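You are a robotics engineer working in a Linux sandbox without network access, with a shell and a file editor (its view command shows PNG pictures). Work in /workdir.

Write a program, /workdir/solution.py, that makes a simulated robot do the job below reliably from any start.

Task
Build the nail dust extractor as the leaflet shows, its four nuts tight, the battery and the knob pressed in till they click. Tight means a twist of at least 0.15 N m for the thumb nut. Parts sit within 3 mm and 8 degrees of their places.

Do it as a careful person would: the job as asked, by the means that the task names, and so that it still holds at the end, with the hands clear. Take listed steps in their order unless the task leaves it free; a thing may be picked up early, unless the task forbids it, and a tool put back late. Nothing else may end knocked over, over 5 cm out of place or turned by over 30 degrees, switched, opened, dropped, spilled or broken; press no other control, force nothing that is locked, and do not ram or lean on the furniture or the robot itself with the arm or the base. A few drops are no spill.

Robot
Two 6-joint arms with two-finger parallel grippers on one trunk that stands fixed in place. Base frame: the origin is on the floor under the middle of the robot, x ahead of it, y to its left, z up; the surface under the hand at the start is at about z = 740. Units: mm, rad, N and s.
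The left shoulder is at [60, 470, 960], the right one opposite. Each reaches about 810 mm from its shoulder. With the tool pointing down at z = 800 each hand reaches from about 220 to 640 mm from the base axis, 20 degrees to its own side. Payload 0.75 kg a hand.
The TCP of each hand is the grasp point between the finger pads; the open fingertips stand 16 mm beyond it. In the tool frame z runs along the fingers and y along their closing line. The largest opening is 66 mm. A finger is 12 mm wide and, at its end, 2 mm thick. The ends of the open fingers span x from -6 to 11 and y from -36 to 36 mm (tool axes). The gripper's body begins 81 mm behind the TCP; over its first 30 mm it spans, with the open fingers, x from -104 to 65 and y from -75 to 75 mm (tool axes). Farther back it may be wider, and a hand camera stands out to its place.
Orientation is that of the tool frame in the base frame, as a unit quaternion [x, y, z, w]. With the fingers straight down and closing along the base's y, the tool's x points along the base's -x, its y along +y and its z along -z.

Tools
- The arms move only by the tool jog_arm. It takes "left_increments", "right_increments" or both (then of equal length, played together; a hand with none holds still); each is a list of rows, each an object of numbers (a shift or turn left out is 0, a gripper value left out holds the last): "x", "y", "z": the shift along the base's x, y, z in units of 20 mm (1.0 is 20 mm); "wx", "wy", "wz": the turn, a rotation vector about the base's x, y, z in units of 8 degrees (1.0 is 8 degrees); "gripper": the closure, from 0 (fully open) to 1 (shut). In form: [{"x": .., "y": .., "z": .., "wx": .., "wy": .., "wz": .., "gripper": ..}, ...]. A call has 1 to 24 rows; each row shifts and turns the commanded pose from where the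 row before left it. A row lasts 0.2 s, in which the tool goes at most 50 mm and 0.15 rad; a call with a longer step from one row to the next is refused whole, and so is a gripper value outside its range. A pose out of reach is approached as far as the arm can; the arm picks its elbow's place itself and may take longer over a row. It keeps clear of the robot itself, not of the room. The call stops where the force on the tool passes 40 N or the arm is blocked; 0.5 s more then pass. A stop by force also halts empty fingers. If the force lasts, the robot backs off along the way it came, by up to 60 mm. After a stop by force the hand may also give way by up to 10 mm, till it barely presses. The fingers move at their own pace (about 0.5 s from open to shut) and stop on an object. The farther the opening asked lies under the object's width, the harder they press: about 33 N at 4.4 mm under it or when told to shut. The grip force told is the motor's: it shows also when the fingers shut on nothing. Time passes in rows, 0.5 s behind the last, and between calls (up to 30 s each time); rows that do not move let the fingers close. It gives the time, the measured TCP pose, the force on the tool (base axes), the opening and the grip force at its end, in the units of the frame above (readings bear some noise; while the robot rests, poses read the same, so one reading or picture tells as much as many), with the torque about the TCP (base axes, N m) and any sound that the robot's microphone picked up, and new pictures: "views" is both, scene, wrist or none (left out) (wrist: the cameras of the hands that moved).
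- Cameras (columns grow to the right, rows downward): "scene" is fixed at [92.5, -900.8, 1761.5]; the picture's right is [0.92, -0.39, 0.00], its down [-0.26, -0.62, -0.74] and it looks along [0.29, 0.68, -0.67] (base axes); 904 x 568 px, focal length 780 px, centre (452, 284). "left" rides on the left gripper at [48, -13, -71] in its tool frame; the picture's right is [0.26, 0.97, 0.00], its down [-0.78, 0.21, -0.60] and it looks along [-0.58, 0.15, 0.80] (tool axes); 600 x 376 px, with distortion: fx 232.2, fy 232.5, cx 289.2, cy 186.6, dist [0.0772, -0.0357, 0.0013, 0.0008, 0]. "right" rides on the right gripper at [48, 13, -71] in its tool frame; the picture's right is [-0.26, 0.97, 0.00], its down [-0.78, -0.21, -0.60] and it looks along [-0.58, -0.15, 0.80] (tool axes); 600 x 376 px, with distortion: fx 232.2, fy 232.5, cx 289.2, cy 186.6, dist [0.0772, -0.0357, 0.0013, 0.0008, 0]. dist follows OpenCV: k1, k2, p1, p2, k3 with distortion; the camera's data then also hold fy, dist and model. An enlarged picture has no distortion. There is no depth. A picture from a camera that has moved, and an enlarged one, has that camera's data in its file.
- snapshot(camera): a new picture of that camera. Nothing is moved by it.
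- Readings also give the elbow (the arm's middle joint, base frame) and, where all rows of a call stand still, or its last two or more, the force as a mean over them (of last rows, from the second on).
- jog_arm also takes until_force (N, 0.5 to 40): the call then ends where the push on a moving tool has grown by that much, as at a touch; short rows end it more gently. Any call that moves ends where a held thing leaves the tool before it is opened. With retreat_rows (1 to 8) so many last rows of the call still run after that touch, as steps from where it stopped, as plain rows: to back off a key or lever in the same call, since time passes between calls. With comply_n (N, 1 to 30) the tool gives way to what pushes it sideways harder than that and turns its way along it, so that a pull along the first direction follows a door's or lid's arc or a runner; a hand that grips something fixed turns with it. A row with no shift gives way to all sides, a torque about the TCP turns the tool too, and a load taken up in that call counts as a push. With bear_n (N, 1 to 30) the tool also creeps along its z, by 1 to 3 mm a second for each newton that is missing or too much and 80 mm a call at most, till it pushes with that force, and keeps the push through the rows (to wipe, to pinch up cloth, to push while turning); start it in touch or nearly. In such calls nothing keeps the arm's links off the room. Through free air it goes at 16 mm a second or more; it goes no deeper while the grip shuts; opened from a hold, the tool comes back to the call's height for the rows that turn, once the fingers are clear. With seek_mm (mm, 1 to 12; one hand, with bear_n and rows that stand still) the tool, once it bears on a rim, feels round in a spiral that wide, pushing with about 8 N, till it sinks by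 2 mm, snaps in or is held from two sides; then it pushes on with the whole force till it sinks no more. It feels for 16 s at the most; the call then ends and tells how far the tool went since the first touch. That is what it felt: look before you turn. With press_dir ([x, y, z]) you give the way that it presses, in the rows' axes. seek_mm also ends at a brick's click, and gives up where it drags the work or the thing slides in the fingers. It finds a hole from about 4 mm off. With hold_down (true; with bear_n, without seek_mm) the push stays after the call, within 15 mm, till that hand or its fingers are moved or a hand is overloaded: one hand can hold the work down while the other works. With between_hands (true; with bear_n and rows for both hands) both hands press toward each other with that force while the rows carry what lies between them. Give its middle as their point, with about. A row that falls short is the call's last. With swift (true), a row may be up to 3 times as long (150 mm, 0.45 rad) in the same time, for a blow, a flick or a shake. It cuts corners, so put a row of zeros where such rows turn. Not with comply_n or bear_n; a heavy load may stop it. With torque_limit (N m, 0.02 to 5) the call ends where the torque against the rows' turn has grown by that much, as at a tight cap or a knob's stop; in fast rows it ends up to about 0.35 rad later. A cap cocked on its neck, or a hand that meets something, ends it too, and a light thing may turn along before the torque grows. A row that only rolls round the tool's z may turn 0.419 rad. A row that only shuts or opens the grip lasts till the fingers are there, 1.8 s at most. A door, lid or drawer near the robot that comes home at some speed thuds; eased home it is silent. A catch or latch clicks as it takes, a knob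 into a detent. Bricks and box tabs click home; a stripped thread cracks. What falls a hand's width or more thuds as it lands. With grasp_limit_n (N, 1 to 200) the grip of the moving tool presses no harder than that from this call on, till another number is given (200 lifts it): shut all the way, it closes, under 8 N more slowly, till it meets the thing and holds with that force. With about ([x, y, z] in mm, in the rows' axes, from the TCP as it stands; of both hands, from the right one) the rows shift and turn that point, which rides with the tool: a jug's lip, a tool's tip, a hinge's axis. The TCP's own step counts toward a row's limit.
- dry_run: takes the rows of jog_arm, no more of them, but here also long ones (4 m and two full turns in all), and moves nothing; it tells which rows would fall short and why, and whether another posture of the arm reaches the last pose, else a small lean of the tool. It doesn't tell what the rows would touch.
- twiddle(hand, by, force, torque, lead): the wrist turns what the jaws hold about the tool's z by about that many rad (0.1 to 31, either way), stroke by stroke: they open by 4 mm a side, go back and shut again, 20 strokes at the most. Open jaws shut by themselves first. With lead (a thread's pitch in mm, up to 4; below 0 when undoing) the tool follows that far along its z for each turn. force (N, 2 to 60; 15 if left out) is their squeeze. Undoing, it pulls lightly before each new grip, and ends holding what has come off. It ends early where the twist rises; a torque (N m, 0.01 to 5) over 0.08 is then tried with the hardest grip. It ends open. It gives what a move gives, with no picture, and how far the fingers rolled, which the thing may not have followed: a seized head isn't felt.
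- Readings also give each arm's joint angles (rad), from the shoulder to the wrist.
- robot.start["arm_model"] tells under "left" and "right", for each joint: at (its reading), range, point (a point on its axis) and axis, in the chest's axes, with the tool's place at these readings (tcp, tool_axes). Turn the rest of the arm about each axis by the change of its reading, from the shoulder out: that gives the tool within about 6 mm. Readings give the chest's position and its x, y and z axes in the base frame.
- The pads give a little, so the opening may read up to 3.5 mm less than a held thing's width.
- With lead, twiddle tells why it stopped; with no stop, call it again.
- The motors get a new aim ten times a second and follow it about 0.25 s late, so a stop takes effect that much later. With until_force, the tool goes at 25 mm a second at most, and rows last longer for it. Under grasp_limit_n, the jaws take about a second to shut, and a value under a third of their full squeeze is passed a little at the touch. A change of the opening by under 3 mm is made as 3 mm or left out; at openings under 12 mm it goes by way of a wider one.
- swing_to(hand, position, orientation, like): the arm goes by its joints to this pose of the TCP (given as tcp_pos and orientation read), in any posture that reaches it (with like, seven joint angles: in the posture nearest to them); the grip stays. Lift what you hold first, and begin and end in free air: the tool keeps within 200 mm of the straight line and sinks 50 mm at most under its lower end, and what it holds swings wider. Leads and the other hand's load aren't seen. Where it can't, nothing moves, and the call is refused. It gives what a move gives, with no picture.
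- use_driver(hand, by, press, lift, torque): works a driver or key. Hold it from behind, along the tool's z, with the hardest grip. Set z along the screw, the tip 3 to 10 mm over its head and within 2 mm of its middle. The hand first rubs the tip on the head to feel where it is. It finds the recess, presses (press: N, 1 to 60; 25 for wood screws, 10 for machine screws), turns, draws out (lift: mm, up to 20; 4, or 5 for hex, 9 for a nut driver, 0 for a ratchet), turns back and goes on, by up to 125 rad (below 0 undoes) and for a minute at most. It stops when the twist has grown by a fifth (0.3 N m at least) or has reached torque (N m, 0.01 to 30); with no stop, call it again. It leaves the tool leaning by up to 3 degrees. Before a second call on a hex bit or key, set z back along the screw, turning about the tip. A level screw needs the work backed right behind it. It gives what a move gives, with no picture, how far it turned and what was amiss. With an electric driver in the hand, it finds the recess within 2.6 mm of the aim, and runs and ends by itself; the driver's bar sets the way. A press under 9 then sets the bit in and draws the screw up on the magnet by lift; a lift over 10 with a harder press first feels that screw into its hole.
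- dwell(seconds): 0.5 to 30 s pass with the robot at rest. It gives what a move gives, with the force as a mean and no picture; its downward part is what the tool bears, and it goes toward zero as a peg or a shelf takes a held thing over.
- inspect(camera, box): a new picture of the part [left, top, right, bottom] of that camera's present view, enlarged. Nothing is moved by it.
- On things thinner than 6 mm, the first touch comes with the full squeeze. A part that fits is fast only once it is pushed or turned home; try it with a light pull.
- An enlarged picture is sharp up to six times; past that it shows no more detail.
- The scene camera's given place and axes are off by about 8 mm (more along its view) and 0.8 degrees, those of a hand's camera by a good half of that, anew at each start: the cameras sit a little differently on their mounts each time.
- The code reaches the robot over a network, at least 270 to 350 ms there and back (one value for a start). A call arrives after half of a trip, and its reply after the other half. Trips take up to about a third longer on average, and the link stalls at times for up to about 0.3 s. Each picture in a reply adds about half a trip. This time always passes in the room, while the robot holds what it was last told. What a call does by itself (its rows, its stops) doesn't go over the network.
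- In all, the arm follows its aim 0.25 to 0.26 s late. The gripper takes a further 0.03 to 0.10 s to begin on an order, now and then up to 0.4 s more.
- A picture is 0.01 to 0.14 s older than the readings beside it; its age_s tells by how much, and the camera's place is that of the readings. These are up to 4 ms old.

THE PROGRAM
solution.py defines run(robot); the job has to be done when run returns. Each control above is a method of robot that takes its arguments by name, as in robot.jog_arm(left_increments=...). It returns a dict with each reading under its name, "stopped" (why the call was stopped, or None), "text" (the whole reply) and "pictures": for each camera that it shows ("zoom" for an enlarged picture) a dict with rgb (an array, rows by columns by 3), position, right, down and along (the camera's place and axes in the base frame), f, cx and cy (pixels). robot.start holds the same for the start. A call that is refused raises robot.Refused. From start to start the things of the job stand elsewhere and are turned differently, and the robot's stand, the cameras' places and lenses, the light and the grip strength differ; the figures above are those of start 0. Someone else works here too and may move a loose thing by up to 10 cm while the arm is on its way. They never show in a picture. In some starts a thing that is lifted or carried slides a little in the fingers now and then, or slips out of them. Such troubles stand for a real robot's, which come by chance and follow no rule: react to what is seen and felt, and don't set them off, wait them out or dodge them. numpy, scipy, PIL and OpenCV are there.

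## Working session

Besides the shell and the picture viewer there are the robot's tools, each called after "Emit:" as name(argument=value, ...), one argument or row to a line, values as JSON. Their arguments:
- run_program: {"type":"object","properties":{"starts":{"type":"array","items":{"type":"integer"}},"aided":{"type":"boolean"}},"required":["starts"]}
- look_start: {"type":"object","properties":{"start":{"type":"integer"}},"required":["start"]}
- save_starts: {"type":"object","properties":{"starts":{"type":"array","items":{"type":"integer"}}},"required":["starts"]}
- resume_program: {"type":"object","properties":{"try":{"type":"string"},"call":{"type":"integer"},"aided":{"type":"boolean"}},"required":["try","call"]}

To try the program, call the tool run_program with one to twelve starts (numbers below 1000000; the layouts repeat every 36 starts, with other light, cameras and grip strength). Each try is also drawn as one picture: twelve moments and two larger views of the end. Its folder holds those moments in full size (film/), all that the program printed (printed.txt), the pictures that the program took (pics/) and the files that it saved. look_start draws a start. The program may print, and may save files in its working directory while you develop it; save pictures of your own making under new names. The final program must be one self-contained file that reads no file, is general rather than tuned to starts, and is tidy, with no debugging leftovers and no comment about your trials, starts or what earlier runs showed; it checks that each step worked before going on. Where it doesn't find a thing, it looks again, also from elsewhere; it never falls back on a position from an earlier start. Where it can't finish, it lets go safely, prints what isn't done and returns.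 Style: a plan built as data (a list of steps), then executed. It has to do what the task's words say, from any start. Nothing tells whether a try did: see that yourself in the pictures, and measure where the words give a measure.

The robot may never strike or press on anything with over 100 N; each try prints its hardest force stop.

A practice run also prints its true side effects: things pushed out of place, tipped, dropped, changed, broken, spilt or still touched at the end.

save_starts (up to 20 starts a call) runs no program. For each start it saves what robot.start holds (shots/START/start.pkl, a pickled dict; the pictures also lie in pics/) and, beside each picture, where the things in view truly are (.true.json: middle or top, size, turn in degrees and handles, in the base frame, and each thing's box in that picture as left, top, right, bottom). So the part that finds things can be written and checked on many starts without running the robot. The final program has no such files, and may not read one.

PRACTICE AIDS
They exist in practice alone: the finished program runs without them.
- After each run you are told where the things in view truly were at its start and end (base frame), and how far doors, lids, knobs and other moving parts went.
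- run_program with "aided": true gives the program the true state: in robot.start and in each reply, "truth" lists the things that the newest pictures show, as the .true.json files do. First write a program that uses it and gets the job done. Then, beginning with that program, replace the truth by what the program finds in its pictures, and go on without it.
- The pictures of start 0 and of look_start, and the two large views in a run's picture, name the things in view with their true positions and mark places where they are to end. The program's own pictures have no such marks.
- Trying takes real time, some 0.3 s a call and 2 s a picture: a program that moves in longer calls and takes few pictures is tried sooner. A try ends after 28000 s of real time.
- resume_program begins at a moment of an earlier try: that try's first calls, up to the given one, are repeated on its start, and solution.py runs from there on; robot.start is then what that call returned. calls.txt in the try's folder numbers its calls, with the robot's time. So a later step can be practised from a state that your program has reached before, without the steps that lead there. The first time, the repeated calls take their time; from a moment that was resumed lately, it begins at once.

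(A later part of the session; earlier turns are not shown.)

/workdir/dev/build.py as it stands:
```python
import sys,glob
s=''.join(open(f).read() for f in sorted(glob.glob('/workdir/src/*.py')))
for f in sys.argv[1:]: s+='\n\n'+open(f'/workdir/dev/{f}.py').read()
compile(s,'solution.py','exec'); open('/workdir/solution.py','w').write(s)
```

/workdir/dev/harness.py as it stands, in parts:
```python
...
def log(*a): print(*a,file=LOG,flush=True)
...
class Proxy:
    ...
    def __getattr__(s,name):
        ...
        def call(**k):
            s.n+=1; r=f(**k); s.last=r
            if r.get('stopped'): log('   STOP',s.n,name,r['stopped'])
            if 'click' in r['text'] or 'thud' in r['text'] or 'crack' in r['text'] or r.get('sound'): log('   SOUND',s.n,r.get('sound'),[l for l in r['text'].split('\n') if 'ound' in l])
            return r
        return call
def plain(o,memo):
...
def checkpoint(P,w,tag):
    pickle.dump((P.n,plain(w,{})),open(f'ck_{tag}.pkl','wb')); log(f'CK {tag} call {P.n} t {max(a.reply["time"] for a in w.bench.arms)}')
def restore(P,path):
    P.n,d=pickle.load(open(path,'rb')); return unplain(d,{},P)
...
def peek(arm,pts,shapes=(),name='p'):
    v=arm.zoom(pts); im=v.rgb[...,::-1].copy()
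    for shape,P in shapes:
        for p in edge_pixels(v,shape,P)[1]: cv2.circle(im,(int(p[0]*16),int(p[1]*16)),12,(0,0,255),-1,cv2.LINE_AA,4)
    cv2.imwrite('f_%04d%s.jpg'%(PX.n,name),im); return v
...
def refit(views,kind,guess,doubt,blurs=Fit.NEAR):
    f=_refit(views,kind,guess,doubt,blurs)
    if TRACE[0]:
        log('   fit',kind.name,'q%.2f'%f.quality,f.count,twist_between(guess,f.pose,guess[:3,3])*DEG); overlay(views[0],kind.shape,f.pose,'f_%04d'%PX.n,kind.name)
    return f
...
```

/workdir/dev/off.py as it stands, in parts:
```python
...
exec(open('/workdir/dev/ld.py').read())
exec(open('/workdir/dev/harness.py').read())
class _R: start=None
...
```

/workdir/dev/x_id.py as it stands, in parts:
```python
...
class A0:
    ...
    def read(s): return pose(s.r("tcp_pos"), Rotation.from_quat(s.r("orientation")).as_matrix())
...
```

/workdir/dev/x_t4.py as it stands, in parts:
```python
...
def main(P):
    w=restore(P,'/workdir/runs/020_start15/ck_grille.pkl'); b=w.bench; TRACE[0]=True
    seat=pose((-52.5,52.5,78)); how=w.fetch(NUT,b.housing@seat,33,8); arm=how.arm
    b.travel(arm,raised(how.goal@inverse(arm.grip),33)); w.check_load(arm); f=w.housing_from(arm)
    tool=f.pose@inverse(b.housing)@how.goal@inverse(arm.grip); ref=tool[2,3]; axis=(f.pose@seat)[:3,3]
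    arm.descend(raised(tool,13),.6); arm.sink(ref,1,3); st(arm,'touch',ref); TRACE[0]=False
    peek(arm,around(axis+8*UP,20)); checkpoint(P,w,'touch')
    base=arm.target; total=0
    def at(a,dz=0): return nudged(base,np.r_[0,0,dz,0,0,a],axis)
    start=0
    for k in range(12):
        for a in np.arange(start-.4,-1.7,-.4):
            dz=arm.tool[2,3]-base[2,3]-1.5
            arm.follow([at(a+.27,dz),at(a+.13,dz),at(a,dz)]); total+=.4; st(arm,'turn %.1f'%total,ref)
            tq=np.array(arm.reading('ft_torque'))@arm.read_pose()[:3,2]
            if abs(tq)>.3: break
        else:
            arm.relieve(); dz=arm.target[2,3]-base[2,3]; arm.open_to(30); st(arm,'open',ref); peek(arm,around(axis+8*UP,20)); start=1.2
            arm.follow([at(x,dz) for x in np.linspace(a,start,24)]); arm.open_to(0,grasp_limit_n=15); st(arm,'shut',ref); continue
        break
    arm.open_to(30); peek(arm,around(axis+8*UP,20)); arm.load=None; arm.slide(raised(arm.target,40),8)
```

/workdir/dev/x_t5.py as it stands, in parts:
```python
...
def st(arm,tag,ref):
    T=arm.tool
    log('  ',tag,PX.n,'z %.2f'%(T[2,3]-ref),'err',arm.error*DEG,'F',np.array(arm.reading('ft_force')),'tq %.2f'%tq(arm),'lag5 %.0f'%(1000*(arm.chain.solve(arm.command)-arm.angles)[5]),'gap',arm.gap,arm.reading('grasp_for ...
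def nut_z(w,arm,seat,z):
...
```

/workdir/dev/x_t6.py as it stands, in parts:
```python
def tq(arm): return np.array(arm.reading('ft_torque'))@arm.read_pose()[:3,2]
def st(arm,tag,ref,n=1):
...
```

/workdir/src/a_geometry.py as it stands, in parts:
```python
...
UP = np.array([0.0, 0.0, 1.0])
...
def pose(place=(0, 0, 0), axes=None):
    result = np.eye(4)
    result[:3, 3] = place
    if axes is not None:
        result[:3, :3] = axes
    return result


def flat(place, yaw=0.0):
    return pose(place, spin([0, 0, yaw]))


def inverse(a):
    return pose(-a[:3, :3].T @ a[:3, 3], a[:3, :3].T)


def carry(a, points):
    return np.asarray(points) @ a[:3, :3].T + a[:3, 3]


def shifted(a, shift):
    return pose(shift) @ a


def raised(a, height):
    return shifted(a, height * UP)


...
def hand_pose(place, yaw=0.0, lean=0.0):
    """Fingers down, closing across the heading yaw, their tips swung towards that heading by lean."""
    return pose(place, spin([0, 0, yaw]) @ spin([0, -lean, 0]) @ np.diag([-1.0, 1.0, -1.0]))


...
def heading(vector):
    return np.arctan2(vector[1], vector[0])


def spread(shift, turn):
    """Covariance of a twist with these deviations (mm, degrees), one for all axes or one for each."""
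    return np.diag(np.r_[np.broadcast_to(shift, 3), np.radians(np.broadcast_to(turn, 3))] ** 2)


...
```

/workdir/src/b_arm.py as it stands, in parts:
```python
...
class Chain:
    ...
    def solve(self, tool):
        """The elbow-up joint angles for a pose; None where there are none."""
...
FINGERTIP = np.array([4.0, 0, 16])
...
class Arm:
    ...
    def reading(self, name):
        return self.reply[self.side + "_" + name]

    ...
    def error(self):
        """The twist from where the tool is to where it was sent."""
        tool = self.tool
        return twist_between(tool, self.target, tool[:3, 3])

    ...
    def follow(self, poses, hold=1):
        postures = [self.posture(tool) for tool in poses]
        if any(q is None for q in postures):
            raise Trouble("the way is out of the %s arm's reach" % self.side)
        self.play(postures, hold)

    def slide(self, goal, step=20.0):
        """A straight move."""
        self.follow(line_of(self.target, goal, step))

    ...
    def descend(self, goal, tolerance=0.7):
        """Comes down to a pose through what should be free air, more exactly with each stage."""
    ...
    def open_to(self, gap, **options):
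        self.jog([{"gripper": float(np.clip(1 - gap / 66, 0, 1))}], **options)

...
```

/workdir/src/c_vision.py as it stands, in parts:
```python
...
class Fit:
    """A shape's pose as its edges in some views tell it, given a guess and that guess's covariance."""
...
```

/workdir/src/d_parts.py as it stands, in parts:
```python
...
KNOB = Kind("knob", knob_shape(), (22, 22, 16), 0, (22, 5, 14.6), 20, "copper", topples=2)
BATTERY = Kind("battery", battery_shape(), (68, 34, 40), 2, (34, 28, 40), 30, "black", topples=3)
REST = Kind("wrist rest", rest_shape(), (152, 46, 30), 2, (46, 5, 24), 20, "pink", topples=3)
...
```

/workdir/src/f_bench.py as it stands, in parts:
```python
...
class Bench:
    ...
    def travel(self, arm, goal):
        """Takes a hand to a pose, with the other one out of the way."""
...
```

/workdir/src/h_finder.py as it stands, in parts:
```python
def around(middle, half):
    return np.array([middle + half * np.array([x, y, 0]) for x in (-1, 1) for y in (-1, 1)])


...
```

```bash
cd /workdir && sed -i 's/(34, 28, 40), 30, "black"/(34, 31.5, 37.5), 30, "black"/' src/d_parts.py && cat > dev/x_t7.py <<'E'
def st(arm,tag,ref):
    T=arm.tool; tip=carry(T,FINGERTIP)
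    log('  ',tag,PX.n,'tip',carry(inverse(ref),tip),'ez %.1f'%arm.error[2],'F',np.array(arm.reading('ft_force')),'T',np.array(arm.reading('ft_torque'))*10,'lag',(1000*(arm.chain.solve(arm.command)-arm.angles)).round(0),{k:v for k,v in arm.reply.items() if 'ound' in k})
def poke(w,arm,point,yaw,lean,fmax,step=1):
    b=w.bench; tool=hand_pose((0,0,0),yaw,lean); tool=shifted(tool,carry(b.housing,point)-carry(tool,FINGERTIP))
    arm.open_to(0,grasp_limit_n=10); b.travel(arm,raised(tool,30)); arm.descend(raised(tool,4))
    for i in range(40):
        arm.follow([raised(arm.target,-step)],2); st(arm,'poke',b.housing)
        if arm.push>fmax: break
    for i in range(4): arm.follow([raised(arm.target,4)],2); st(arm,'up',b.housing)
    arm.slide(raised(tool,40),6)
def main(P):
    w=restore(P,'/workdir/runs/020_start15/ck_grille.pkl'); b=w.bench; TRACE[0]=True
    arm,th=put(w,KNOB,pose((-42,-108,46.5)),10,peeks=True)
    v=peek(arm,around(th.middle,22)); f=refit([v],KNOB,th.pose,spread([1,1,4],1),Fit.WIDE); z=(inverse(b.housing)@f.pose)[2,3]; log('knob z',z)
    checkpoint(P,w,'knob'); TRACE[0]=False
    poke(w,arm,(-42,-108,z+16),heading(th.middle-arm.chain.shoulder),0,28); TRACE[0]=True
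    v=peek(arm,around(th.middle,22)); f=refit([v],KNOB,th.pose,spread([1,1,4],1),Fit.WIDE); log('knob z',(inverse(b.housing)@f.pose)[:3,3])
    arm,th=put(w,BATTERY,pose((59.5,-108,21.7)),24.4,14,peeks=True,play=4)
    v=peek(arm,around(th.middle+20*UP,50)); f=refit([v],BATTERY,th.pose,spread([1,1,4],1),Fit.WIDE); z=(inverse(b.housing)@f.pose)[2,3]; log('bat',(inverse(b.housing)@f.pose)[:3,3])
    checkpoint(P,w,'battery'); TRACE[0]=False
    poke(w,arm,(59.5,-108,z+40),heading(th.middle-arm.chain.shoulder),0,28,1.5); TRACE[0]=True
    v=peek(arm,around(th.middle+20*UP,50)); f=refit([v],BATTERY,th.pose,spread([1,1,4],1),Fit.WIDE); log('bat',(inverse(b.housing)@f.pose)[:3,3])
    arm,th=put(w,REST,flat((105,0,77.7),np.pi/2),9,peeks=True)
    v=peek(arm,around(th.middle,90)); f=refit([v],REST,th.pose,spread([1,1,4],1),Fit.WIDE); log('rest',(inverse(b.housing)@f.pose)[:3,3])
    checkpoint(P,w,'rest')
E
python dev/build.py harness x_put x_t7
```

```text
(no output)
```

Emit:
resume_program(
  try="020_start15",
  call=717,
)

```text
start 15: the program ran to its end; ended at 1602 s after 246 calls; force stops 0; side effects: none; picture: runs/024_start15/film.png
truly, at the start (base frame, mm): extractor housing middle [460.0, 200.0, 784.0], turned -90.0 degrees; fan damper middle [270.0, 570.0, 745.0], turned 122.0 degrees; frame spacer middle [277.0, 527.0, 745.0], turned 1.0 degrees; fan damper middle [327.0, 329.0, 745.0], turned 92.0 degrees; frame spacer middle [289.0, 129.0, 745.0], turned -135.0 degrees; fan damper middle [288.0, 697.0, 745.0], turned 179.0 degrees; frame spacer middle [350.0, 470.0, 753.0], turned 80.0 degrees; fan damper middle [301.0, 663.0, 745.0], turned 18.0 degrees; frame spacer middle [291.0, 330.0, 745.0], turned -67.0 degrees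; extractor fan middle [482.0, 638.0, 760.0], turned 137.0 degrees; filter frame middle [547.0, 407.0, 759.0], turned -125.0 degrees; filter cassette middle [546.0, -139.0, 758.0], turned -90.0 degrees; filter cassette middle [529.0, -312.0, 750.0], turned 113.0 degrees; extractor grille middle [497.0, -1.0, 763.0], turned 92.0 degrees; wrist rest middle [313.0, -147.0, 763.0], turned 80.0 degrees; thumb nut middle [282.0, 53.0, 747.0], turned 87.0 degrees
truly, at the end (base frame, mm): extractor housing middle [460.0, 200.0, 784.0], turned -90.0 degrees; extractor fan middle [436.0, 226.0, 770.0], turned 90.0 degrees; filter frame middle [435.0, 226.0, 804.0], turned -90.0 degrees; filter cassette middle [436.0, 252.0, 805.0], turned 90.0 degrees; filter cassette middle [436.0, 199.0, 805.0], turned -90.0 degrees; extractor grille middle [436.0, 226.0, 823.0], turned 90.0 degrees; wrist rest middle [540.0, 226.0, 833.0], turned 90.0 degrees; thumb nut middle [282.0, 53.0, 747.0], turned 87.0 degrees; thumb nut middle [375.0, -31.0, 755.0], turned 163.0 degrees; thumb nut middle [282.0, 295.0, 747.0], turned -176.0 degrees; thumb nut middle [305.0, 189.0, 747.0], turned 177.0 degrees; battery pack middle [496.0, 118.0, 781.0], turned 90.0 degrees; speed knob middle [393.0, 118.0, 795.0], turned 50.0 degrees; dust extractor leaflet middle [789.0, 219.0, 873.0], turned -94.0 degrees; fan board middle [450.0, 485.0, 745.0], turned -90.0 degrees; grille board middle [450.0, -85.0, 748.0], turned -90.0 degrees
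```

```bash
cd /workdir && cut -c1-170 runs/024_start15/log.txt
```

```text
TAKE knob [290.3 -25.9 740.9] left lean 0 ->0 cost 0.0 True call 717
      719 z801.9 err [-3.4 -0.6  1.9 -0.  -0.1 -0.1] F [ 0.6 -2.2  3.4] gap 34.7
   fit knob q0.72 131 [ 0.2 -0.1  0.1  0.1  0.1 -0. ]
      721 z776.0 err [-2.6 -1.4  2.2  0.1  0.   0.1] F [ 1.1 -2.5  4.1] gap 34.7
      722 z771.0 err [-0.2 -0.5  1.6  0.3 -0.6 -0. ] F [-2.7  4.5  2.3] gap 34.7
      723 z767.0 err [ 0.6 -1.8  1.4 -0.1 -0.8 -0. ] F [-1.7  4.3  3.2] gap 34.7
      724 z764.0 err [ 0.6 -1.3  2.5  0.  -0.7 -0.1] F [ 0.  -0.7  2.3] gap 34.7
      725 z762.0 err [ 0.6 -1.3  1.7 -0.  -0.8 -0.1] F [-4.7  9.9  2.6] gap 34.7
      726 z762.0 err [-0.1  0.   2.   0.5 -0.6 -0.1] F [-2.7  3.4  3.5] gap 34.7
      728 z802.0 err [-1.4  4.4 -4.   1.8 -0.   0.1] F [ 1.5 -1.5 -5.8] gap 21.2
   fit knob q0.70 92 [ 0.1  0.5  0.1  0.  -0.1  0. ]
  gap 21.2 17.9
      730 z862.6 err [-1.4 -2.   1.7  0.4  0.   0. ] F [  8.  -11.   -1.7] gap 21.2
   fit knob q0.78 90 [ 0.1  0.  -0.5  0.5  0.4 -0. ]
  housing q0.77 158 [ 0.3 -0.3  0.1  0.  -0.   0.1]
      733 z832.7 err [-2.4 -1.7  3.6  0.1 -0.2  0.1] F [ 2.2 -1.1  4.1] gap 21.2
      734 z827.7 err [-1.1 -1.1  0.4  0.4 -0.5 -0.1] F [ 1.2 -1.5  3.6] gap 21.2
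      735 z823.7 err [ 0.1 -0.   0.6  0.5 -0.9 -0.2] F [ 1.  -0.5  3.6] gap 21.2
      736 z820.7 err [-0.1 -0.4 -0.5  0.5 -0.9 -0.2] F [ 0.9 -0.8  3.7] gap 21.2
      737 z818.7 err [-0.2 -0.1 -0.3  0.5 -0.9 -0.2] F [ 1.2 -1.6  3.8] gap 21.2
      739 z816.2 err [-0.1 -0.  -0.9  0.6 -0.9 -0.2] F [ 1.8 -1.7  4.4] gap 21.2
      740 z813.7 err [-0.7 -0.2 -1.9  0.7 -0.8 -0.1] F [0.1 0.7 5.8] gap 21.2
      741 z811.2 err [-1.  -0.4 -3.9  0.6 -0.7 -0.2] F [-1.1  2.7  7.3] gap 21.2
      742 z808.7 err [-1.4 -0.1 -2.   0.7 -0.6 -0.2] F [ 2.  -1.9  3.5] gap 20.9
      743 z807.7 err [-1.3 -0.2 -1.7  0.7 -0.6 -0.2] F [ 1.8 -0.8  4. ] gap 20.9
      744 z803.7 err [-1.6 -0.2 -4.4  0.7 -0.6 -0.2] F [1.8 0.6 7.4] gap 20.7
      745 z799.7 err [-2.1  0.1 -7.2  0.9 -0.5 -0.2] F [ 0.1  1.9 12.1] gap 20.5
  ok False height over seat 0.6318424194749923
      747 z806.9 err [-2.   0.1  0.1  0.9 -0.5 -0.2] F [1.1 0.4 5.8] gap 20.5
      749 z863.9 err [-1.8  2.4 -2.6  1.1 -0.4  0.3] F [-0.8  0.8 -6.5] gap 28.3
   fit knob q0.52 131 [ 0.2  0.   2.9  0.6  0.3 -0. ]
knob z 49.414001794608225
CK knob call 750 t 1273.9
   poke 761 tip [ -41.6 -107.2   68.1] ez 0.3 F [-0.8  0.9  2.8] T [0.6 1.4 0.6] lag [ -4. -12.  -3.  -2.   7.  -8.] {}
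   poke 762 tip [ -41.7 -107.2   67.9] ez -0.5 F [ 1.5 -0.2  3.7] T [ 1.8  2.4 -0.5] lag [ -3. -10.  -3.  -2.   6.  -8.] {}
   poke 763 tip [ -41.5 -107.5   66.5] ez -0.1 F [ 0.3 -0.2  3.6] T [1.4 2.  0.3] lag [ -3. -12.  -1.  -2.   6.  -8.] {}
   poke 764 tip [ -41.5 -107.4   65.5] ez -0.1 F [-0.8  0.2  5.1] T [1.2 2.  0.2] lag [ -4. -12.  -1.  -2.   6.  -8.] {}
   poke 765 tip [ -41.4 -107.5   65.5] ez -1.1 F [0.3 1.3 7. ] T [2.  2.9 0.1] lag [-4. -9. -4. -1.  7. -9.] {}
   poke 766 tip [ -41.3 -107.6   65.4] ez -2.0 F [-0.5  0.9  8.2] T [2.2 2.7 0.2] lag [-4. -8. -2. -1.  5. -9.] {}
   poke 767 tip [ -41.2 -107.6   65.4] ez -3.0 F [-1.6  1.1 10.5] T [2.5 3.4 0.4] lag [-4. -6. -1. -1.  2. -9.] {}
   poke 768 tip [ -41.2 -107.6   65.3] ez -3.9 F [-1.8  2.6 10. ] T [1.8 2.5 0.5] lag [-4. -5. -0. -1.  0. -9.] {}
   poke 769 tip [ -41.1 -107.6   65.3] ez -4.9 F [-2.4  2.1 11.8] T [2.7 3.  0. ] lag [-4. -3.  1. -1. -2. -9.] {}
   poke 770 tip [ -41.1 -107.6   65.3] ez -5.9 F [-1.7  1.8 14.2] T [3.2 3.2 0.8] lag [-4. -1.  1. -1. -5. -9.] {}
   poke 771 tip [ -41.1 -107.6   65.3] ez -6.9 F [-2.3  2.8 15. ] T [3.2 3.6 0.6] lag [-4.  0.  2. -1. -7. -9.] {}
   poke 772 tip [ -41.  -107.6   65.2] ez -7.8 F [-2.4  2.7 16.3] T [3.4 4.1 0.3] lag [ -4.   2.   3.  -1.  -9. -10.] {}
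   poke 773 tip [ -40.9 -107.6   65.2] ez -8.8 F [-8.6  7.8 15.5] T [1.6 2.7 0.3] lag [ -3.   4.   3.  -4. -10.  -7.] {}
   poke 774 tip [ -40.9 -107.6   65.1] ez -9.7 F [-3.8  5.3 18.4] T [4.1 4.9 0.2] lag [ -3.   5.   4.  -4. -13.  -7.] {}
   poke 775 tip [ -40.7 -107.5   64.4] ez -10.0 F [-3.2  4.6 19.4] T [4.6 5.2 0.2] lag [ -4.   5.   4.  -4. -13.  -7.] {}
   poke 776 tip [ -40.6 -107.5   64.4] ez -11.0 F [-8.8  9.4 20.5] T [3.4 3.7 0.1] lag [ -4.   9.   2.  -3. -12.  -8.] {}
   poke 777 tip [ -40.5 -107.6   64.3] ez -11.9 F [-4.8  4.3 24.7] T [4.9 5.8 0.4] lag [ -4.  10.   3.  -3. -14.  -8.] {}
   poke 778 tip [ -40.5 -107.6   64.3] ez -12.9 F [-4.9  6.2 22.3] T [5.4 5.3 0.3] lag [ -4.  12.   3.  -3. -16.  -8.] {}
   poke 779 tip [ -40.4 -107.6   64.3] ez -13.9 F [-5.7  6.7 24.9] T [5.5 5.6 0.6] lag [ -4.  13.   4.  -3. -19.  -8.] {}
   poke 780 tip [ -40.4 -107.7   64.3] ez -14.9 F [-3.6  4.9 25.3] T [5.6 6.  0.1] lag [ -4.  16.   3.  -4. -19.  -7.] {}
   poke 781 tip [ -40.3 -107.7   64.3] ez -15.9 F [-5.   5.7 27.6] T [6.1 6.1 0.4] lag [ -4.  17.   4.  -4. -21.  -8.] {}
   poke 782 tip [ -40.3 -107.9   64.3] ez -16.9 F [-5.6  5.1 28.5] T [5.7 6.2 0.8] lag [ -4.  21.   2.  -3. -20.  -8.] {}
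   poke 783 tip [ -40.1 -107.9   64.2] ez -17.9 F [-6.5  9.  30.7] T [6.3 6.5 0.5] lag [ -4.  23.   1.  -4. -19.  -8.] {}
   poke 784 tip [ -40.  -108.    64.2] ez -18.9 F [-7.1  8.3 30.4] T [6.  6.6 0.2] lag [ -4.  25.   2.  -4. -22.  -8.] {}
   poke 785 tip [ -40.  -108.1   64.2] ez -19.9 F [-7.   8.9 30.5] T [6.5 6.5 0. ] lag [ -4.  26.   3.  -4. -24.  -8.] {}
   poke 786 tip [ -39.9 -108.1   64.2] ez -20.9 F [-9.5 10.3 33.2] T [6.9 7.3 0.5] lag [ -4.  29.   2.  -5. -24.  -7.] {}
   up 787 tip [ -37.6 -110.9   64.6] ez -17.3 F [-5.7  6.3  0.9] T [2.5 1.6 0.3] lag [ -4. -21.  -9.  -3.   2.  -3.] {}
   up 788 tip [ -36.6 -111.7   65.5] ez -14.2 F [-4.4  4.3 -0.9] T [-1.1 -1.5 -0.1] lag [ -4. -28. -13.  -5.  11.  -2.] {}
   up 789 tip [ -36.9 -111.7   66.5] ez -11.2 F [-4.5  3.4 -2.8] T [-2.2 -2.3 -0.2] lag [ -4. -35. -12.  -3.  13.  -3.] {}
   up 790 tip [ -37.6 -110.8   67.4] ez -8.1 F [-1.7  1.9 -3.8] T [-1.9 -2.2 -0.2] lag [ -4. -41. -12.  -4.  12.  -3.] {}
   fit knob q0.60 131 [ 0.5 -0.4  1.6  0.5  0.6  0. ]
knob z [ -41.5 -108.4   48.1]
TAKE battery [ 454.7 -132.5  750.5] right lean 0 ->0 cost 1.8 [339.9 -18.7 748. ] call 792
      794 z1020.0 err [-3.5 -2.   2.   0.   0.6 -0. ] F [ 8.8 -2.6  1. ] gap 0.0
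      795 z838.0 err [-0.1  1.1 -1.5  0.  -0.1  0.1] F [-10.9  -9.8   0.1] gap 47.1
   fit battery q0.90 184 [-0.3 -0.2  1.1 -0.1  0.4 -0.7]
      797 z813.0 err [ 1.1 -0.4 -0.4 -0.4  0.1  0.1] F [3.  3.1 3.7] gap 47.1
      798 z808.0 err [ 1.  -0.5 -1.3 -0.4  0.3  0. ] F [3.7 4.6 4.1] gap 47.1
      799 z804.0 err [-0.2  1.2 -0.2 -0.2  0.5  0.1] F [3.1 2.6 2.8] gap 47.1
      800 z801.0 err [0.2 1.8 0.5 0.  0.4 0.1] F [-0.3  0.2  2.3] gap 47.1
      801 z799.0 err [-0.1 -0.6  0.2 -0.6  0.5  0.1] F [4.1 2.9 3.5] gap 47.1
      803 z839.0 err [-0.5 -0.7  1.8 -0.7  0.3  0.1] F [-2.9 -0.9 -8.4] gap 33.4
   fit battery q0.91 158 [-0.4  0.2  0.3 -0.6  0.3  0.2]
  gap 33.4 29.9
      805 z834.7 err [ 1.8  1.   1.1  0.1 -0.5  0.2] F [2.9 5.2 3. ] gap 33.4
   fit battery q0.75 157 [ 0.9  0.5 -0.3  0.4 -1.3  0.1]
      807 z814.0 err [ 1.2  0.9  1.2  0.3 -0.2 -0. ] F [-6.3 -9.2  0.5] gap 33.4
      808 z809.0 err [ 0.9  1.5  1.9  0.1  0.1 -0.1] F [3.  4.7 1.5] gap 33.4
      809 z805.0 err [ 1.   2.8  2.   0.3 -0.2 -0. ] F [-3.1 -3.7  1.3] gap 33.4
      810 z802.0 err [-0.3 -0.2  1.2 -0.6  0.   0.2] F [1.8 2.7 1. ] gap 33.4
      811 z800.0 err [-0.3 -0.2  0.8 -0.5 -0.1  0.2] F [-1.8 -3.   0.7] gap 33.4
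      812 z798.5 err [-0.5 -0.2 -0.  -0.6  0.   0.2] F [ 0.2 -0.1  4.2] gap 33.4
      813 z797.0 err [-0.7 -0.5 -1.4 -0.7  0.1  0.2] F [1.8 3.8 4.8] gap 33.4
      814 z795.5 err [-0.7 -0.7 -2.7 -0.8  0.2  0.2] F [-0.7 -0.9  6.2] gap 33.4
      815 z794.0 err [-1.  -1.  -4.  -0.8  0.2  0.2] F [-1.5 -2.6  6.5] gap 33.4
      816 z792.5 err [-1.1 -1.1 -5.5 -0.8  0.2  0.2] F [-2.7 -4.4  8.4] gap 33.4
      817 z798.0 err [-1.1 -1.2  0.1 -0.8  0.2  0.2] F [1.7 0.8 6. ] gap 33.4
      819 z838.0 err [-1.5 -3.3 -5.1 -1.6  0.5 -0.1] F [-2.7 -2.9 -5.9] gap 40.5
TAKE battery [341.1 -16.8 750.8] left lean 4 ->5 cost 0.3 True call 819
      822 z1020.0 err [ 0.7  1.6 -1.4 -0.4  0.6  0. ] F [7.7 1.4 3.7] gap 40.5
      824 z839.0 err [-2.8 -1.4  2.4  0.3  0.  -0.2] F [-7.  13.5  1.1] gap 46.7
   fit battery q0.74 184 [-0.3 -0.8 -0.5 -0.1 -0.   0.1]
      826 z812.6 err [-1.3 -1.1  2.3  0.   0.   0.1] F [ 1.2 -2.7  3.9] gap 46.7
      827 z807.6 err [-0.7 -0.4  1.   0.  -0.3 -0. ] F [ 2.1 -2.6  3. ] gap 46.7
      828 z803.6 err [-0.6 -0.4  0.4  0.2 -0.3 -0. ] F [ 1.5 -2.3  4.1] gap 46.7
      829 z800.6 err [ 0.7 -1.   0.8  0.2 -0.6 -0.1] F [-0.8  1.8  3.2] gap 46.7
      830 z798.6 err [ 1.  -0.2  0.6  0.3 -0.6  0.3] F [-1.5  1.4  2.9] gap 46.7
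      831 z798.6 err [ 1.  -0.2  0.9  0.3 -0.6  0.3] F [-1.7  2.2  3.2] gap 46.7
      832 z798.6 err [ 0.3 -0.4  1.6  0.3 -0.4 -0.1] F [-1.4  2.9  2.8] gap 46.7
      834 z838.6 err [-1.5  1.7  1.   0.8 -0.1 -0.3] F [ 0.2 -0.1 -7.5] gap 33.4
   fit battery q0.82 161 [ 0.8  0.7  0.1 -0.1 -0.6 -0.1]
  gap 33.4 29.8
      836 z890.5 err [-3.5 -0.5  1.   0.4  0.4 -0.1] F [ 3.3 -3.7 -5.6] gap 33.4
   fit battery q0.82 162 [ 0.1 -0.  -0.  -0.  -0.1  0.2]
  housing q0.77 120 [ 1.1 -0.   0.4  0.  -0.   0.2]
      839 z850.0 err [-2.7 -3.4  6.1 -0.2 -0.2 -0.2] F [ 2.1 -1.7  3.5] gap 33.4
      840 z845.0 err [-0.8 -2.3  3.5  0.1 -0.7 -0.3] F [-8.2  8.3 -1.5] gap 33.4
      841 z841.0 err [ 0.  -0.  -0.3  0.7 -0.9 -0. ] F [ 0.1 -0.1  1.7] gap 33.4
      842 z838.0 err [-0.2  0.1 -0.3  0.9 -0.8  0.1] F [ 2.3 -2.   2.2] gap 33.4
      843 z836.0 err [ 0.1  0.  -1.   0.9 -0.8  0.1] F [ 2.9 -2.5  2.1] gap 33.4
      845 z833.5 err [ 0.2  0.2 -1.6  0.9 -0.8  0.1] F [ 2.1 -1.2  3.3] gap 33.4
      846 z831.0 err [-0.5 -0.7 -3.2  1.  -0.8 -0.1] F [ 0.7 -1.1  4.3] gap 33.4
      847 z828.5 err [-0.6 -0.7 -2.4  0.9 -0.8 -0.1] F [ 1.2 -1.5  2.5] gap 33.4
      848 z826.0 err [-0.8 -0.6 -2.9  0.9 -0.8  0. ] F [ 1.6 -0.1  1.8] gap 33.4
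      849 z824.2 err [-0.4 -1.  -0.5  0.8 -0.8 -0. ] F [-3.8  3.9  1.2] gap 33.4
      850 z822.2 err [-0.4 -0.9 -1.4  0.8 -0.8 -0. ] F [-0.5  1.7  2.4] gap 33.4
      851 z821.2 err [-0.4 -0.8 -1.9  0.8 -0.8 -0. ] F [-0.9  2.5  2.3] gap 33.4
  ok True height over seat 14.025138142692981
      853 z823.1 err [-0.5 -0.9  0.6  0.9 -0.8 -0. ] F [ 3.8 -4.3  3.5] gap 33.4
      855 z890.9 err [-1.7  2.3 -7.2  1.4 -0.   0.4] F [ 5.1 -4.1 -3.7] gap 38.4
   fit battery q0.73 184 [-0.8  0.1 16.3  1.   1.4  0.5]
bat [  58.7 -107.9   38. ]
CK battery call 856 t 1436.1
   poke 864 tip [  58.5 -108.    79.1] ez 1.5 F [-5.5  5.1  1.5] T [ 0.7 -0.1  0.1] lag [ -5. -24.  12.  -1.  -6.  -7.] {}
   poke 865 tip [  58.5 -107.9   78.9] ez 0.2 F [-3.   1.7  1.8] T [ 1.9  1.3 -0.3] lag [ -5. -22.  13.  -1.  -9.  -7.] {}
   poke 866 tip [  59.1 -108.5   78.1] ez -0.5 F [1.3 0.  3.3] T [2.4 1.8 0.4] lag [ -6. -22.  17.   0.  -9.  -8.] {}
   poke 867 tip [  58.8 -108.3   76.2] ez -0.1 F [-7.2  5.8  4. ] T [1.6 1.  0.6] lag [ -5. -24.  19.  -1. -12.  -7.] {}
   poke 868 tip [  59.2 -108.6   75.9] ez -1.3 F [-1.5  1.   4.3] T [2.5 2.  0.4] lag [ -5. -23.  20.  -2. -13.  -7.] {}
   poke 869 tip [  59.3 -108.7   74.8] ez -1.7 F [ 5.9 -4.4  7.7] T [ 2.6  2.8 -0.2] lag [ -5. -21.  17.  -0. -10.  -7.] {}
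   poke 870 tip [  59.3 -108.7   74.6] ez -3.0 F [ 4.4 -2.6  8.6] T [2.7 3.4 0.1] lag [ -5. -19.  19.  -0. -13.  -7.] {}
   poke 871 tip [  59.4 -108.8   74.3] ez -4.2 F [ 2.8 -2.9 10.3] T [2.6 3.3 0.3] lag [ -5. -18.  22.  -0. -16.  -7.] {}
   poke 872 tip [  59.7 -108.8   74. ] ez -5.4 F [ 2.8 -0.7 12.4] T [3.  4.2 0.2] lag [ -5. -16.  21.  -1. -16.  -7.] {}
   poke 873 tip [  60.2 -109.2   73.7] ez -6.6 F [ 1.5 -0.8  8.9] T [2.8 3.5 0. ] lag [ -6. -13.  19.  -1. -13.  -7.] {}
   poke 874 tip [  60.1 -109.2   72.6] ez -7.0 F [ 1.7 -1.5 10.6] T [3.  3.1 0.3] lag [ -6. -13.  21.   2. -16.  -9.] {}
   poke 875 tip [  59.8 -109.4   71.4] ez -7.3 F [ 2.5 -0.7 10.1] T [ 2.7  3.1 -0.1] lag [ -6. -10.  16.   1. -12.  -8.] {}
   poke 876 tip [  59.9 -109.3   70.9] ez -8.3 F [ 0.7  0.  11.1] T [2.6 3.9 0.3] lag [ -6.  -9.  18.   1. -15.  -8.] {}
   poke 877 tip [  60.1 -109.2   69.2] ez -8.1 F [-0.1 -0.2 10.8] T [ 2.9  3.6 -0.2] lag [ -6.  -9.  17.   1. -14.  -8.] {}
   poke 878 tip [  59.7 -109.1   65.8] ez -6.2 F [-9.3  7.   8. ] T [2.4 2.8 0.1] lag [ -5. -13.  17.   0. -13.  -7.] {}
   poke 879 tip [  60.1 -109.2   64.7] ez -6.6 F [-5.4  5.4  9. ] T [2.4 3.1 0.4] lag [ -6. -13.  19.   2. -14.  -9.] {}
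   poke 880 tip [  60.1 -109.2   63.9] ez -7.3 F [-4.5  3.8 11.6] T [1.8 3.5 0.3] lag [ -6. -12.  21.   0. -17.  -7.] {}
   poke 881 tip [  60.2 -109.1   63.8] ez -8.7 F [-6.1  5.  13. ] T [2.2 3.4 0.4] lag [ -7. -10.  21.   2. -19.  -9.] {}
   poke 882 tip [  60.2 -109.1   63.7] ez -10.1 F [-5.   5.6 14.3] T [2.4 3.5 0.3] lag [ -7.  -8.  22.   2. -22.  -9.] {}
   poke 883 tip [  60.3 -109.1   63.6] ez -11.5 F [-4.5  3.6 17.4] T [3.5 5.  0.6] lag [ -7.  -7.  24.   2. -25.  -9.] {}
   poke 884 tip [  60.4 -109.    63.5] ez -12.9 F [-4.2  3.8 19.6] T [3.7 5.  0.3] lag [ -7.  -5.  25.   2. -28.  -9.] {}
   poke 885 tip [  60.4 -108.9   63.4] ez -14.3 F [-5.1  4.4 19.9] T [3.6 4.9 0.2] lag [ -7.  -2.  26.   2. -31.  -9.] {}
   poke 886 tip [  60.4 -109.    63.2] ez -15.6 F [ 0.4 -0.5 22.7] T [4.1 6.3 0.2] lag [ -7.   1.  23.   1. -30.  -9.] {}
   poke 887 tip [  60.5 -109.    63.1] ez -17.0 F [-1.1  0.2 23.6] T [4.7 5.8 0.1] lag [ -7.   4.  22.   1. -30.  -8.] {}
   poke 888 tip [  60.5 -109.    63.1] ez -18.5 F [-2.3  1.5 25.3] T [4.9 6.4 0.5] lag [ -7.   7.  23.   1. -33.  -8.] {}
   poke 889 tip [  60.7 -109.1   63. ] ez -20.0 F [-3.9  3.3 25.7] T [5.  6.7 0.4] lag [ -7.  11.  20.   2. -32.  -9.] {}
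   poke 890 tip [  60.7 -109.2   63. ] ez -21.5 F [-5.1  3.3 27.8] T [5.2 7.  0.2] lag [ -7.  13.  21.   2. -35.  -9.] {}
   poke 891 tip [  60.8 -109.2   63. ] ez -23.0 F [-5.8  4.  29. ] T [5.5 7.5 0.4] lag [ -7.  14.  23.   2. -39.  -9.] {}
   poke 892 tip [  60.8 -109.2   63. ] ez -24.5 F [-3.6  3.8 31. ] T [ 5.8  8.  -0.1] lag [ -7.  23.  11.   2. -29.  -9.] {}
   poke 893 tip [  60.9 -109.2   63. ] ez -26.0 F [-4.5  4.6 32.6] T [5.8 8.1 0.4] lag [ -7.  25.  13.   2. -33.  -9.] {}
   up 894 tip [  64.6 -112.4   63.6] ez -22.7 F [ 4.7 -3.9  5.5] T [2.7 3.1 0.1] lag [ -6. -24.  -6.   1.   4.  -8.] {}
   up 895 tip [  64.9 -112.7   64.9] ez -20.0 F [-9.1  7.3 -1. ] T [-2.1 -2.5 -0.3] lag [ -6. -30.  -7.   1.   7.  -8.] {}
   up 896 tip [  64.6 -112.6   66.5] ez -17.5 F [-8.4  7.  -2.1] T [-2.3 -2.1  0.1] lag [ -6. -37.  -2.   0.   5.  -7.] {}
   up 897 tip [  64.4 -112.2   67.5] ez -14.6 F [-7.4  5.3 -2.5] T [-2.1 -2.1  0.1] lag [ -7. -43.  -1.   2.   6.  -9.] {}
   fit battery q0.79 171 [ 0.   0.5  2.2  0.7  1.6 -0.1]
bat [  59.5 -107.5   23.9]
TAKE wrist rest [ 321.5 -140.9  747. ] right lean 5 ->0 cost 1.8 [339.9   6.3 748. ] call 899
      902 z1020.0 err [-2.9 -1.6  2.3  0.   0.4 -0.1] F [ 8.  -2.2  3.4] gap 0.0
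      903 z807.9 err [ 0.3  1.7 -0.1  0.1 -0.2  0.4] F [-7.2 -7.9  3.3] gap 59.3
   fit wrist rest q0.88 92 [ 1.1  1.2  1.   0.  -0.4  0.1]
      905 z782.9 err [ 0.7  1.3  1.9  0.4 -0.7 -0.1] F [ 0.3 -0.2  3.5] gap 59.3
      906 z777.9 err [ 0.3 -0.9 -0.3 -0.1 -0.1 -0.1] F [1.8 0.2 4. ] gap 59.3
      907 z773.9 err [ 0.2 -0.9 -0.6 -0.1 -0.1 -0.1] F [2.6 2.3 3.8] gap 59.3
      908 z770.9 err [ 0.4 -0.5 -1.2 -0.1 -0.1 -0.1] F [3.5 3.6 2.7] gap 59.3
      909 z768.9 err [ 0.6 -0.3 -0.8 -0.1 -0.1  0. ] F [1.  2.4 4. ] gap 59.3
      911 z808.9 err [-0.3 -0.6 -1.5 -0.2  0.5  0. ] F [-1.2 -2.4 -6.9] gap 46.0
   fit wrist rest q0.81 80 [-0.6 -0.1  0.4 -0.5 -0.9  0.1]
  gap 46.0 17.8
      913 z807.7 err [ 0.1  0.7  0.7 -0.3 -0.2  0.3] F [-10.2 -16.7  -0.1] gap 46.0
   fit wrist rest q0.79 80 [ 0.1 -0.2  0.1 -0.2 -0.4 -0. ]
      915 z786.5 err [ 0.8  1.3  1.5  0.2 -0.1 -0.1] F [3.1 4.1 3.3] gap 46.0
      916 z781.5 err [ 0.   0.5  0.5 -0.2 -0.   0.2] F [1.9 5.  2.5] gap 46.0
      917 z777.5 err [ 0.7  1.1  1.4  0.  -0.3  0. ] F [-2.1 -2.1  2.6] gap 46.0
      918 z774.5 err [ 0.5  0.8  2.6  0.  -0.3  0. ] F [-0.6  0.6  1.4] gap 46.0
      919 z772.5 err [ 0.1  0.8  1.4 -0.2 -0.3  0. ] F [-3.9 -4.5  2.6] gap 46.0
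      920 z771.0 err [-0.   0.8  1.8 -0.1 -0.2  0. ] F [-4.1 -7.1  3.8] gap 46.0
      921 z769.5 err [-0.3  0.4  0.7 -0.2 -0.2  0. ] F [-3.5 -4.1  3.2] gap 46.0
      922 z768.0 err [-0.3 -0.  -0.1 -0.4 -0.1  0. ] F [ 0.2 -0.9  3.5] gap 46.0
      923 z766.5 err [-0.4 -0.1 -1.4 -0.4 -0.1  0. ] F [-5.5 -8.6  5.4] gap 46.0
      924 z765.0 err [-0.4 -0.2 -2.9 -0.4 -0.1  0. ] F [-5.2 -8.7  6.6] gap 46.0
      925 z768.0 err [-0.4 -0.2  0.1 -0.4 -0.1  0. ] F [1.3 4.6 5.5] gap 46.0
      927 z808.0 err [-1.4 -2.6 -4.3 -1.3  0.3  0.4] F [-1.3 -2.6 -6.2] gap 52.0
TAKE wrist rest [340.2   6.7 748.3] left lean 0 ->0 cost 0.3 True call 927
      930 z1020.0 err [-0.6  0.  -2.2 -0.4  0.9  0.1] F [8.9 2.9 2.7] gap 52.0
      932 z809.3 err [-2.7 -0.   3.9  0.2  0.2  0.1] F [-6.8 12.8  1. ] gap 59.1
   fit wrist rest q0.89 88 [ 0.3 -2.2 -0.3 -0.5  0.2  0.5]
      934 z783.0 err [-1.9 -2.   4.1 -0.1 -0.   0.3] F [ 0.3 -2.6  4.3] gap 59.1
      935 z778.0 err [ 0.1 -1.   0.2  0.2 -0.7 -0.3] F [ 0.7 -1.8  3.8] gap 59.1
      936 z774.0 err [ 0.  -0.2  0.1  0.6 -0.6 -0.3] F [ 2.1 -2.3  3.7] gap 59.1
      937 z771.0 err [ 0.2 -0.7  0.7  0.6 -0.6 -0.4] F [ 0.9 -1.8  2.8] gap 59.1
      938 z769.0 err [ 0.2 -0.9  0.5  0.6 -0.6 -0.4] F [-1.3  0.8  3. ] gap 59.1
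      940 z809.0 err [-1.5  1.2 -0.7  1.  -0.3  0.1] F [ 0.4 -0.2 -6.3] gap 45.8
   fit wrist rest q0.84 90 [ 0.5 -0.1 -0.4  0.7  0.4 -0. ]
  gap 45.8 18.3
      943 z869.2 err [-2.2 -2.1  4.8  0.1 -0.3 -0.1] F [ 2.5 -1.3  1.8] gap 45.8
   fit wrist rest q0.83 90 [-0.2 -0.2 -0.1 -0.1 -0.  -0.1]
  housing q0.16 1 [ 0.  -0.1  0.  -0.  -0.  -0. ]
      946 z863.8 err [-2.3 -3.   4.9 -0.  -0.5 -0.4] F [ 0.3 -0.1  2.3] gap 45.8
      947 z858.8 err [ 0.3 -1.3  3.   0.4 -1.   0.1] F [ 1.4 -0.2  1.3] gap 45.8
      948 z854.8 err [ 0.3  0.2  1.7  0.9 -0.8  0. ] F [ 3.4 -1.8  2.8] gap 45.8
      949 z851.8 err [-0.5  0.1 -1.   1.  -0.7  0. ] F [ 2.3 -1.8  2.6] gap 45.8
      950 z849.8 err [ 0.1  0.1 -1.2  1.  -0.7  0. ] F [-2.8  1.9  2.1] gap 45.8
      952 z847.3 err [-0.1 -0.1 -1.8  1.  -0.5 -0. ] F [ 2.7 -2.   3.5] gap 45.8
      953 z844.8 err [-0.6  0.2 -3.1  1.1 -0.4 -0. ] F [ 0.9 -0.9  4.2] gap 45.8
      954 z842.3 err [-0.6 -0.8 -3.6  0.9 -0.3 -0. ] F [ 3.6 -1.5  3.4] gap 45.8
      955 z839.8 err [-0.5 -0.9 -2.8  0.9 -0.4 -0. ] F [ 2.8 -1.3  3.5] gap 45.8
      956 z838.1 err [-0.6 -0.7 -2.1  0.9 -0.4 -0. ] F [ 3.5 -1.5  4.7] gap 45.8
      957 z834.1 err [-1.1 -0.9 -5.   0.9 -0.3 -0.1] F [ 2.2 -2.   8. ] gap 45.8
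      958 z830.1 err [-1.3 -0.7 -8.2  1.1 -0.1 -0.1] F [ 6.1 -3.3 15. ] gap 45.8
  ok False height over seat -0.09630218815664193
      960 z838.3 err [-1.2 -0.7 -0.1  1.1 -0.1 -0.1] F [-3.5  2.   3.6] gap 45.8
      962 z869.3 err [-2.4 -0.4 -5.7  1.4  0.2  0.1] F [ 0.   0.5 -6.1] gap 51.8
   fit wrist rest q0.88 97 [-0.1 -0.4  0.3 -0.3  0.1  0.1]
rest [104.9  -0.4  78. ]
CK rest call 963 t 1601.3
```

```bash
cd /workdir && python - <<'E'
s=open('dev/harness.py').read()
old=s[s.index("            if 'click' in r['text']"):s.index("            return r\n")]
new="""            odd=[l for l in r['text'].split('\\n') if l and not l.startswith(('left_','right_','time','chest'))]
            if odd and name not in('snapshot','inspect'): log('   TEXT',s.n,odd,[k for k in r if not k.startswith(('left_','right_','time','chest'))])
"""
open('dev/harness.py','w').write(s.replace(old,new))
s=open('dev/x_t7.py').read()
s=s[:s.index('def main')]+'''def main(P):
    w=restore(P,'/workdir/runs/024_start15/ck_knob.pkl'); b=w.bench; arm=b.arms[0]
    th=[t for t in b.things if t.kind is KNOB][0]
    peek(arm,around(th.middle,22))
    poke(w,arm,(-42,-108,65.4),heading(th.middle-arm.chain.shoulder),0,42,1.5); TRACE[0]=True
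    log(arm.reply['text'])
    v=peek(arm,around(th.middle,22)); f=refit([v],KNOB,th.pose,spread([1,1,4],1),Fit.WIDE); log('knob z',(inverse(b.housing)@f.pose)[:3,3])
'''
open('dev/x_t8.py','w').write(s)
E
python dev/build.py harness x_put x_t8
```

```text
(no output)
```

Emit:
resume_program(
  try="024_start15",
  call=750,
)

```text
start 15: the program ran to its end; ended at 1312 s after 27 calls; force stops 1, the hardest at 42 N; side effects: dx knob is still touched; picture: runs/025_start15/film.png
truly, at the start (base frame, mm): extractor housing middle [460.0, 200.0, 784.0], turned -90.0 degrees; fan damper middle [270.0, 570.0, 745.0], turned 122.0 degrees; frame spacer middle [277.0, 527.0, 745.0], turned 1.0 degrees; fan damper middle [327.0, 329.0, 745.0], turned 92.0 degrees; frame spacer middle [289.0, 129.0, 745.0], turned -135.0 degrees; fan damper middle [288.0, 697.0, 745.0], turned 179.0 degrees; frame spacer middle [350.0, 470.0, 753.0], turned 80.0 degrees; fan damper middle [301.0, 663.0, 745.0], turned 18.0 degrees; frame spacer middle [291.0, 330.0, 745.0], turned -67.0 degrees; extractor fan middle [482.0, 638.0, 760.0], turned 137.0 degrees; filter frame middle [547.0, 407.0, 759.0], turned -125.0 degrees; filter cassette middle [546.0, -139.0, 758.0], turned -90.0 degrees; filter cassette middle [529.0, -312.0, 750.0], turned 113.0 degrees; extractor grille middle [497.0, -1.0, 763.0], turned 92.0 degrees; wrist rest middle [313.0, -147.0, 763.0], turned 80.0 degrees; thumb nut middle [282.0, 53.0, 747.0], turned 87.0 degrees
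truly, at the end (base frame, mm): extractor housing middle [460.0, 200.0, 784.0], turned -90.0 degrees; extractor fan middle [436.0, 225.0, 770.0], turned 90.0 degrees; filter frame middle [435.0, 225.0, 804.0], turned -90.0 degrees; filter cassette middle [436.0, 252.0, 805.0], turned 90.0 degrees; filter cassette middle [436.0, 199.0, 805.0], turned -90.0 degrees; extractor grille middle [436.0, 226.0, 823.0], turned 90.0 degrees; wrist rest middle [313.0, -147.0, 763.0], turned 80.0 degrees; thumb nut middle [282.0, 53.0, 747.0], turned 87.0 degrees; thumb nut middle [375.0, -31.0, 755.0], turned 163.0 degrees; thumb nut middle [282.0, 295.0, 747.0], turned -176.0 degrees; thumb nut middle [305.0, 189.0, 747.0], turned 177.0 degrees; battery pack middle [444.0, -139.0, 769.0], turned -90.0 degrees; speed knob middle [393.0, 118.0, 795.0], turned 50.0 degrees; grille board middle [450.0, -85.0, 748.0], turned -90.0 degrees; fan board middle [450.0, 485.0, 745.0], turned -90.0 degrees; dust extractor leaflet middle [789.0, 219.0, 873.0], turned -94.0 degrees
~~~~^^^^^^^^^^^^^^^^^^^^^^^^^^^^^^^^^^^
  File "solution.py", line 314, in jog
    raise Stopped(self.reply["stopped"])
<run_path>.Stopped: stopped in row 3 (left hand): the force on the tool passed its limit at 42 N (the readings are from after the stop); the commanded pose is now the measured one
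```

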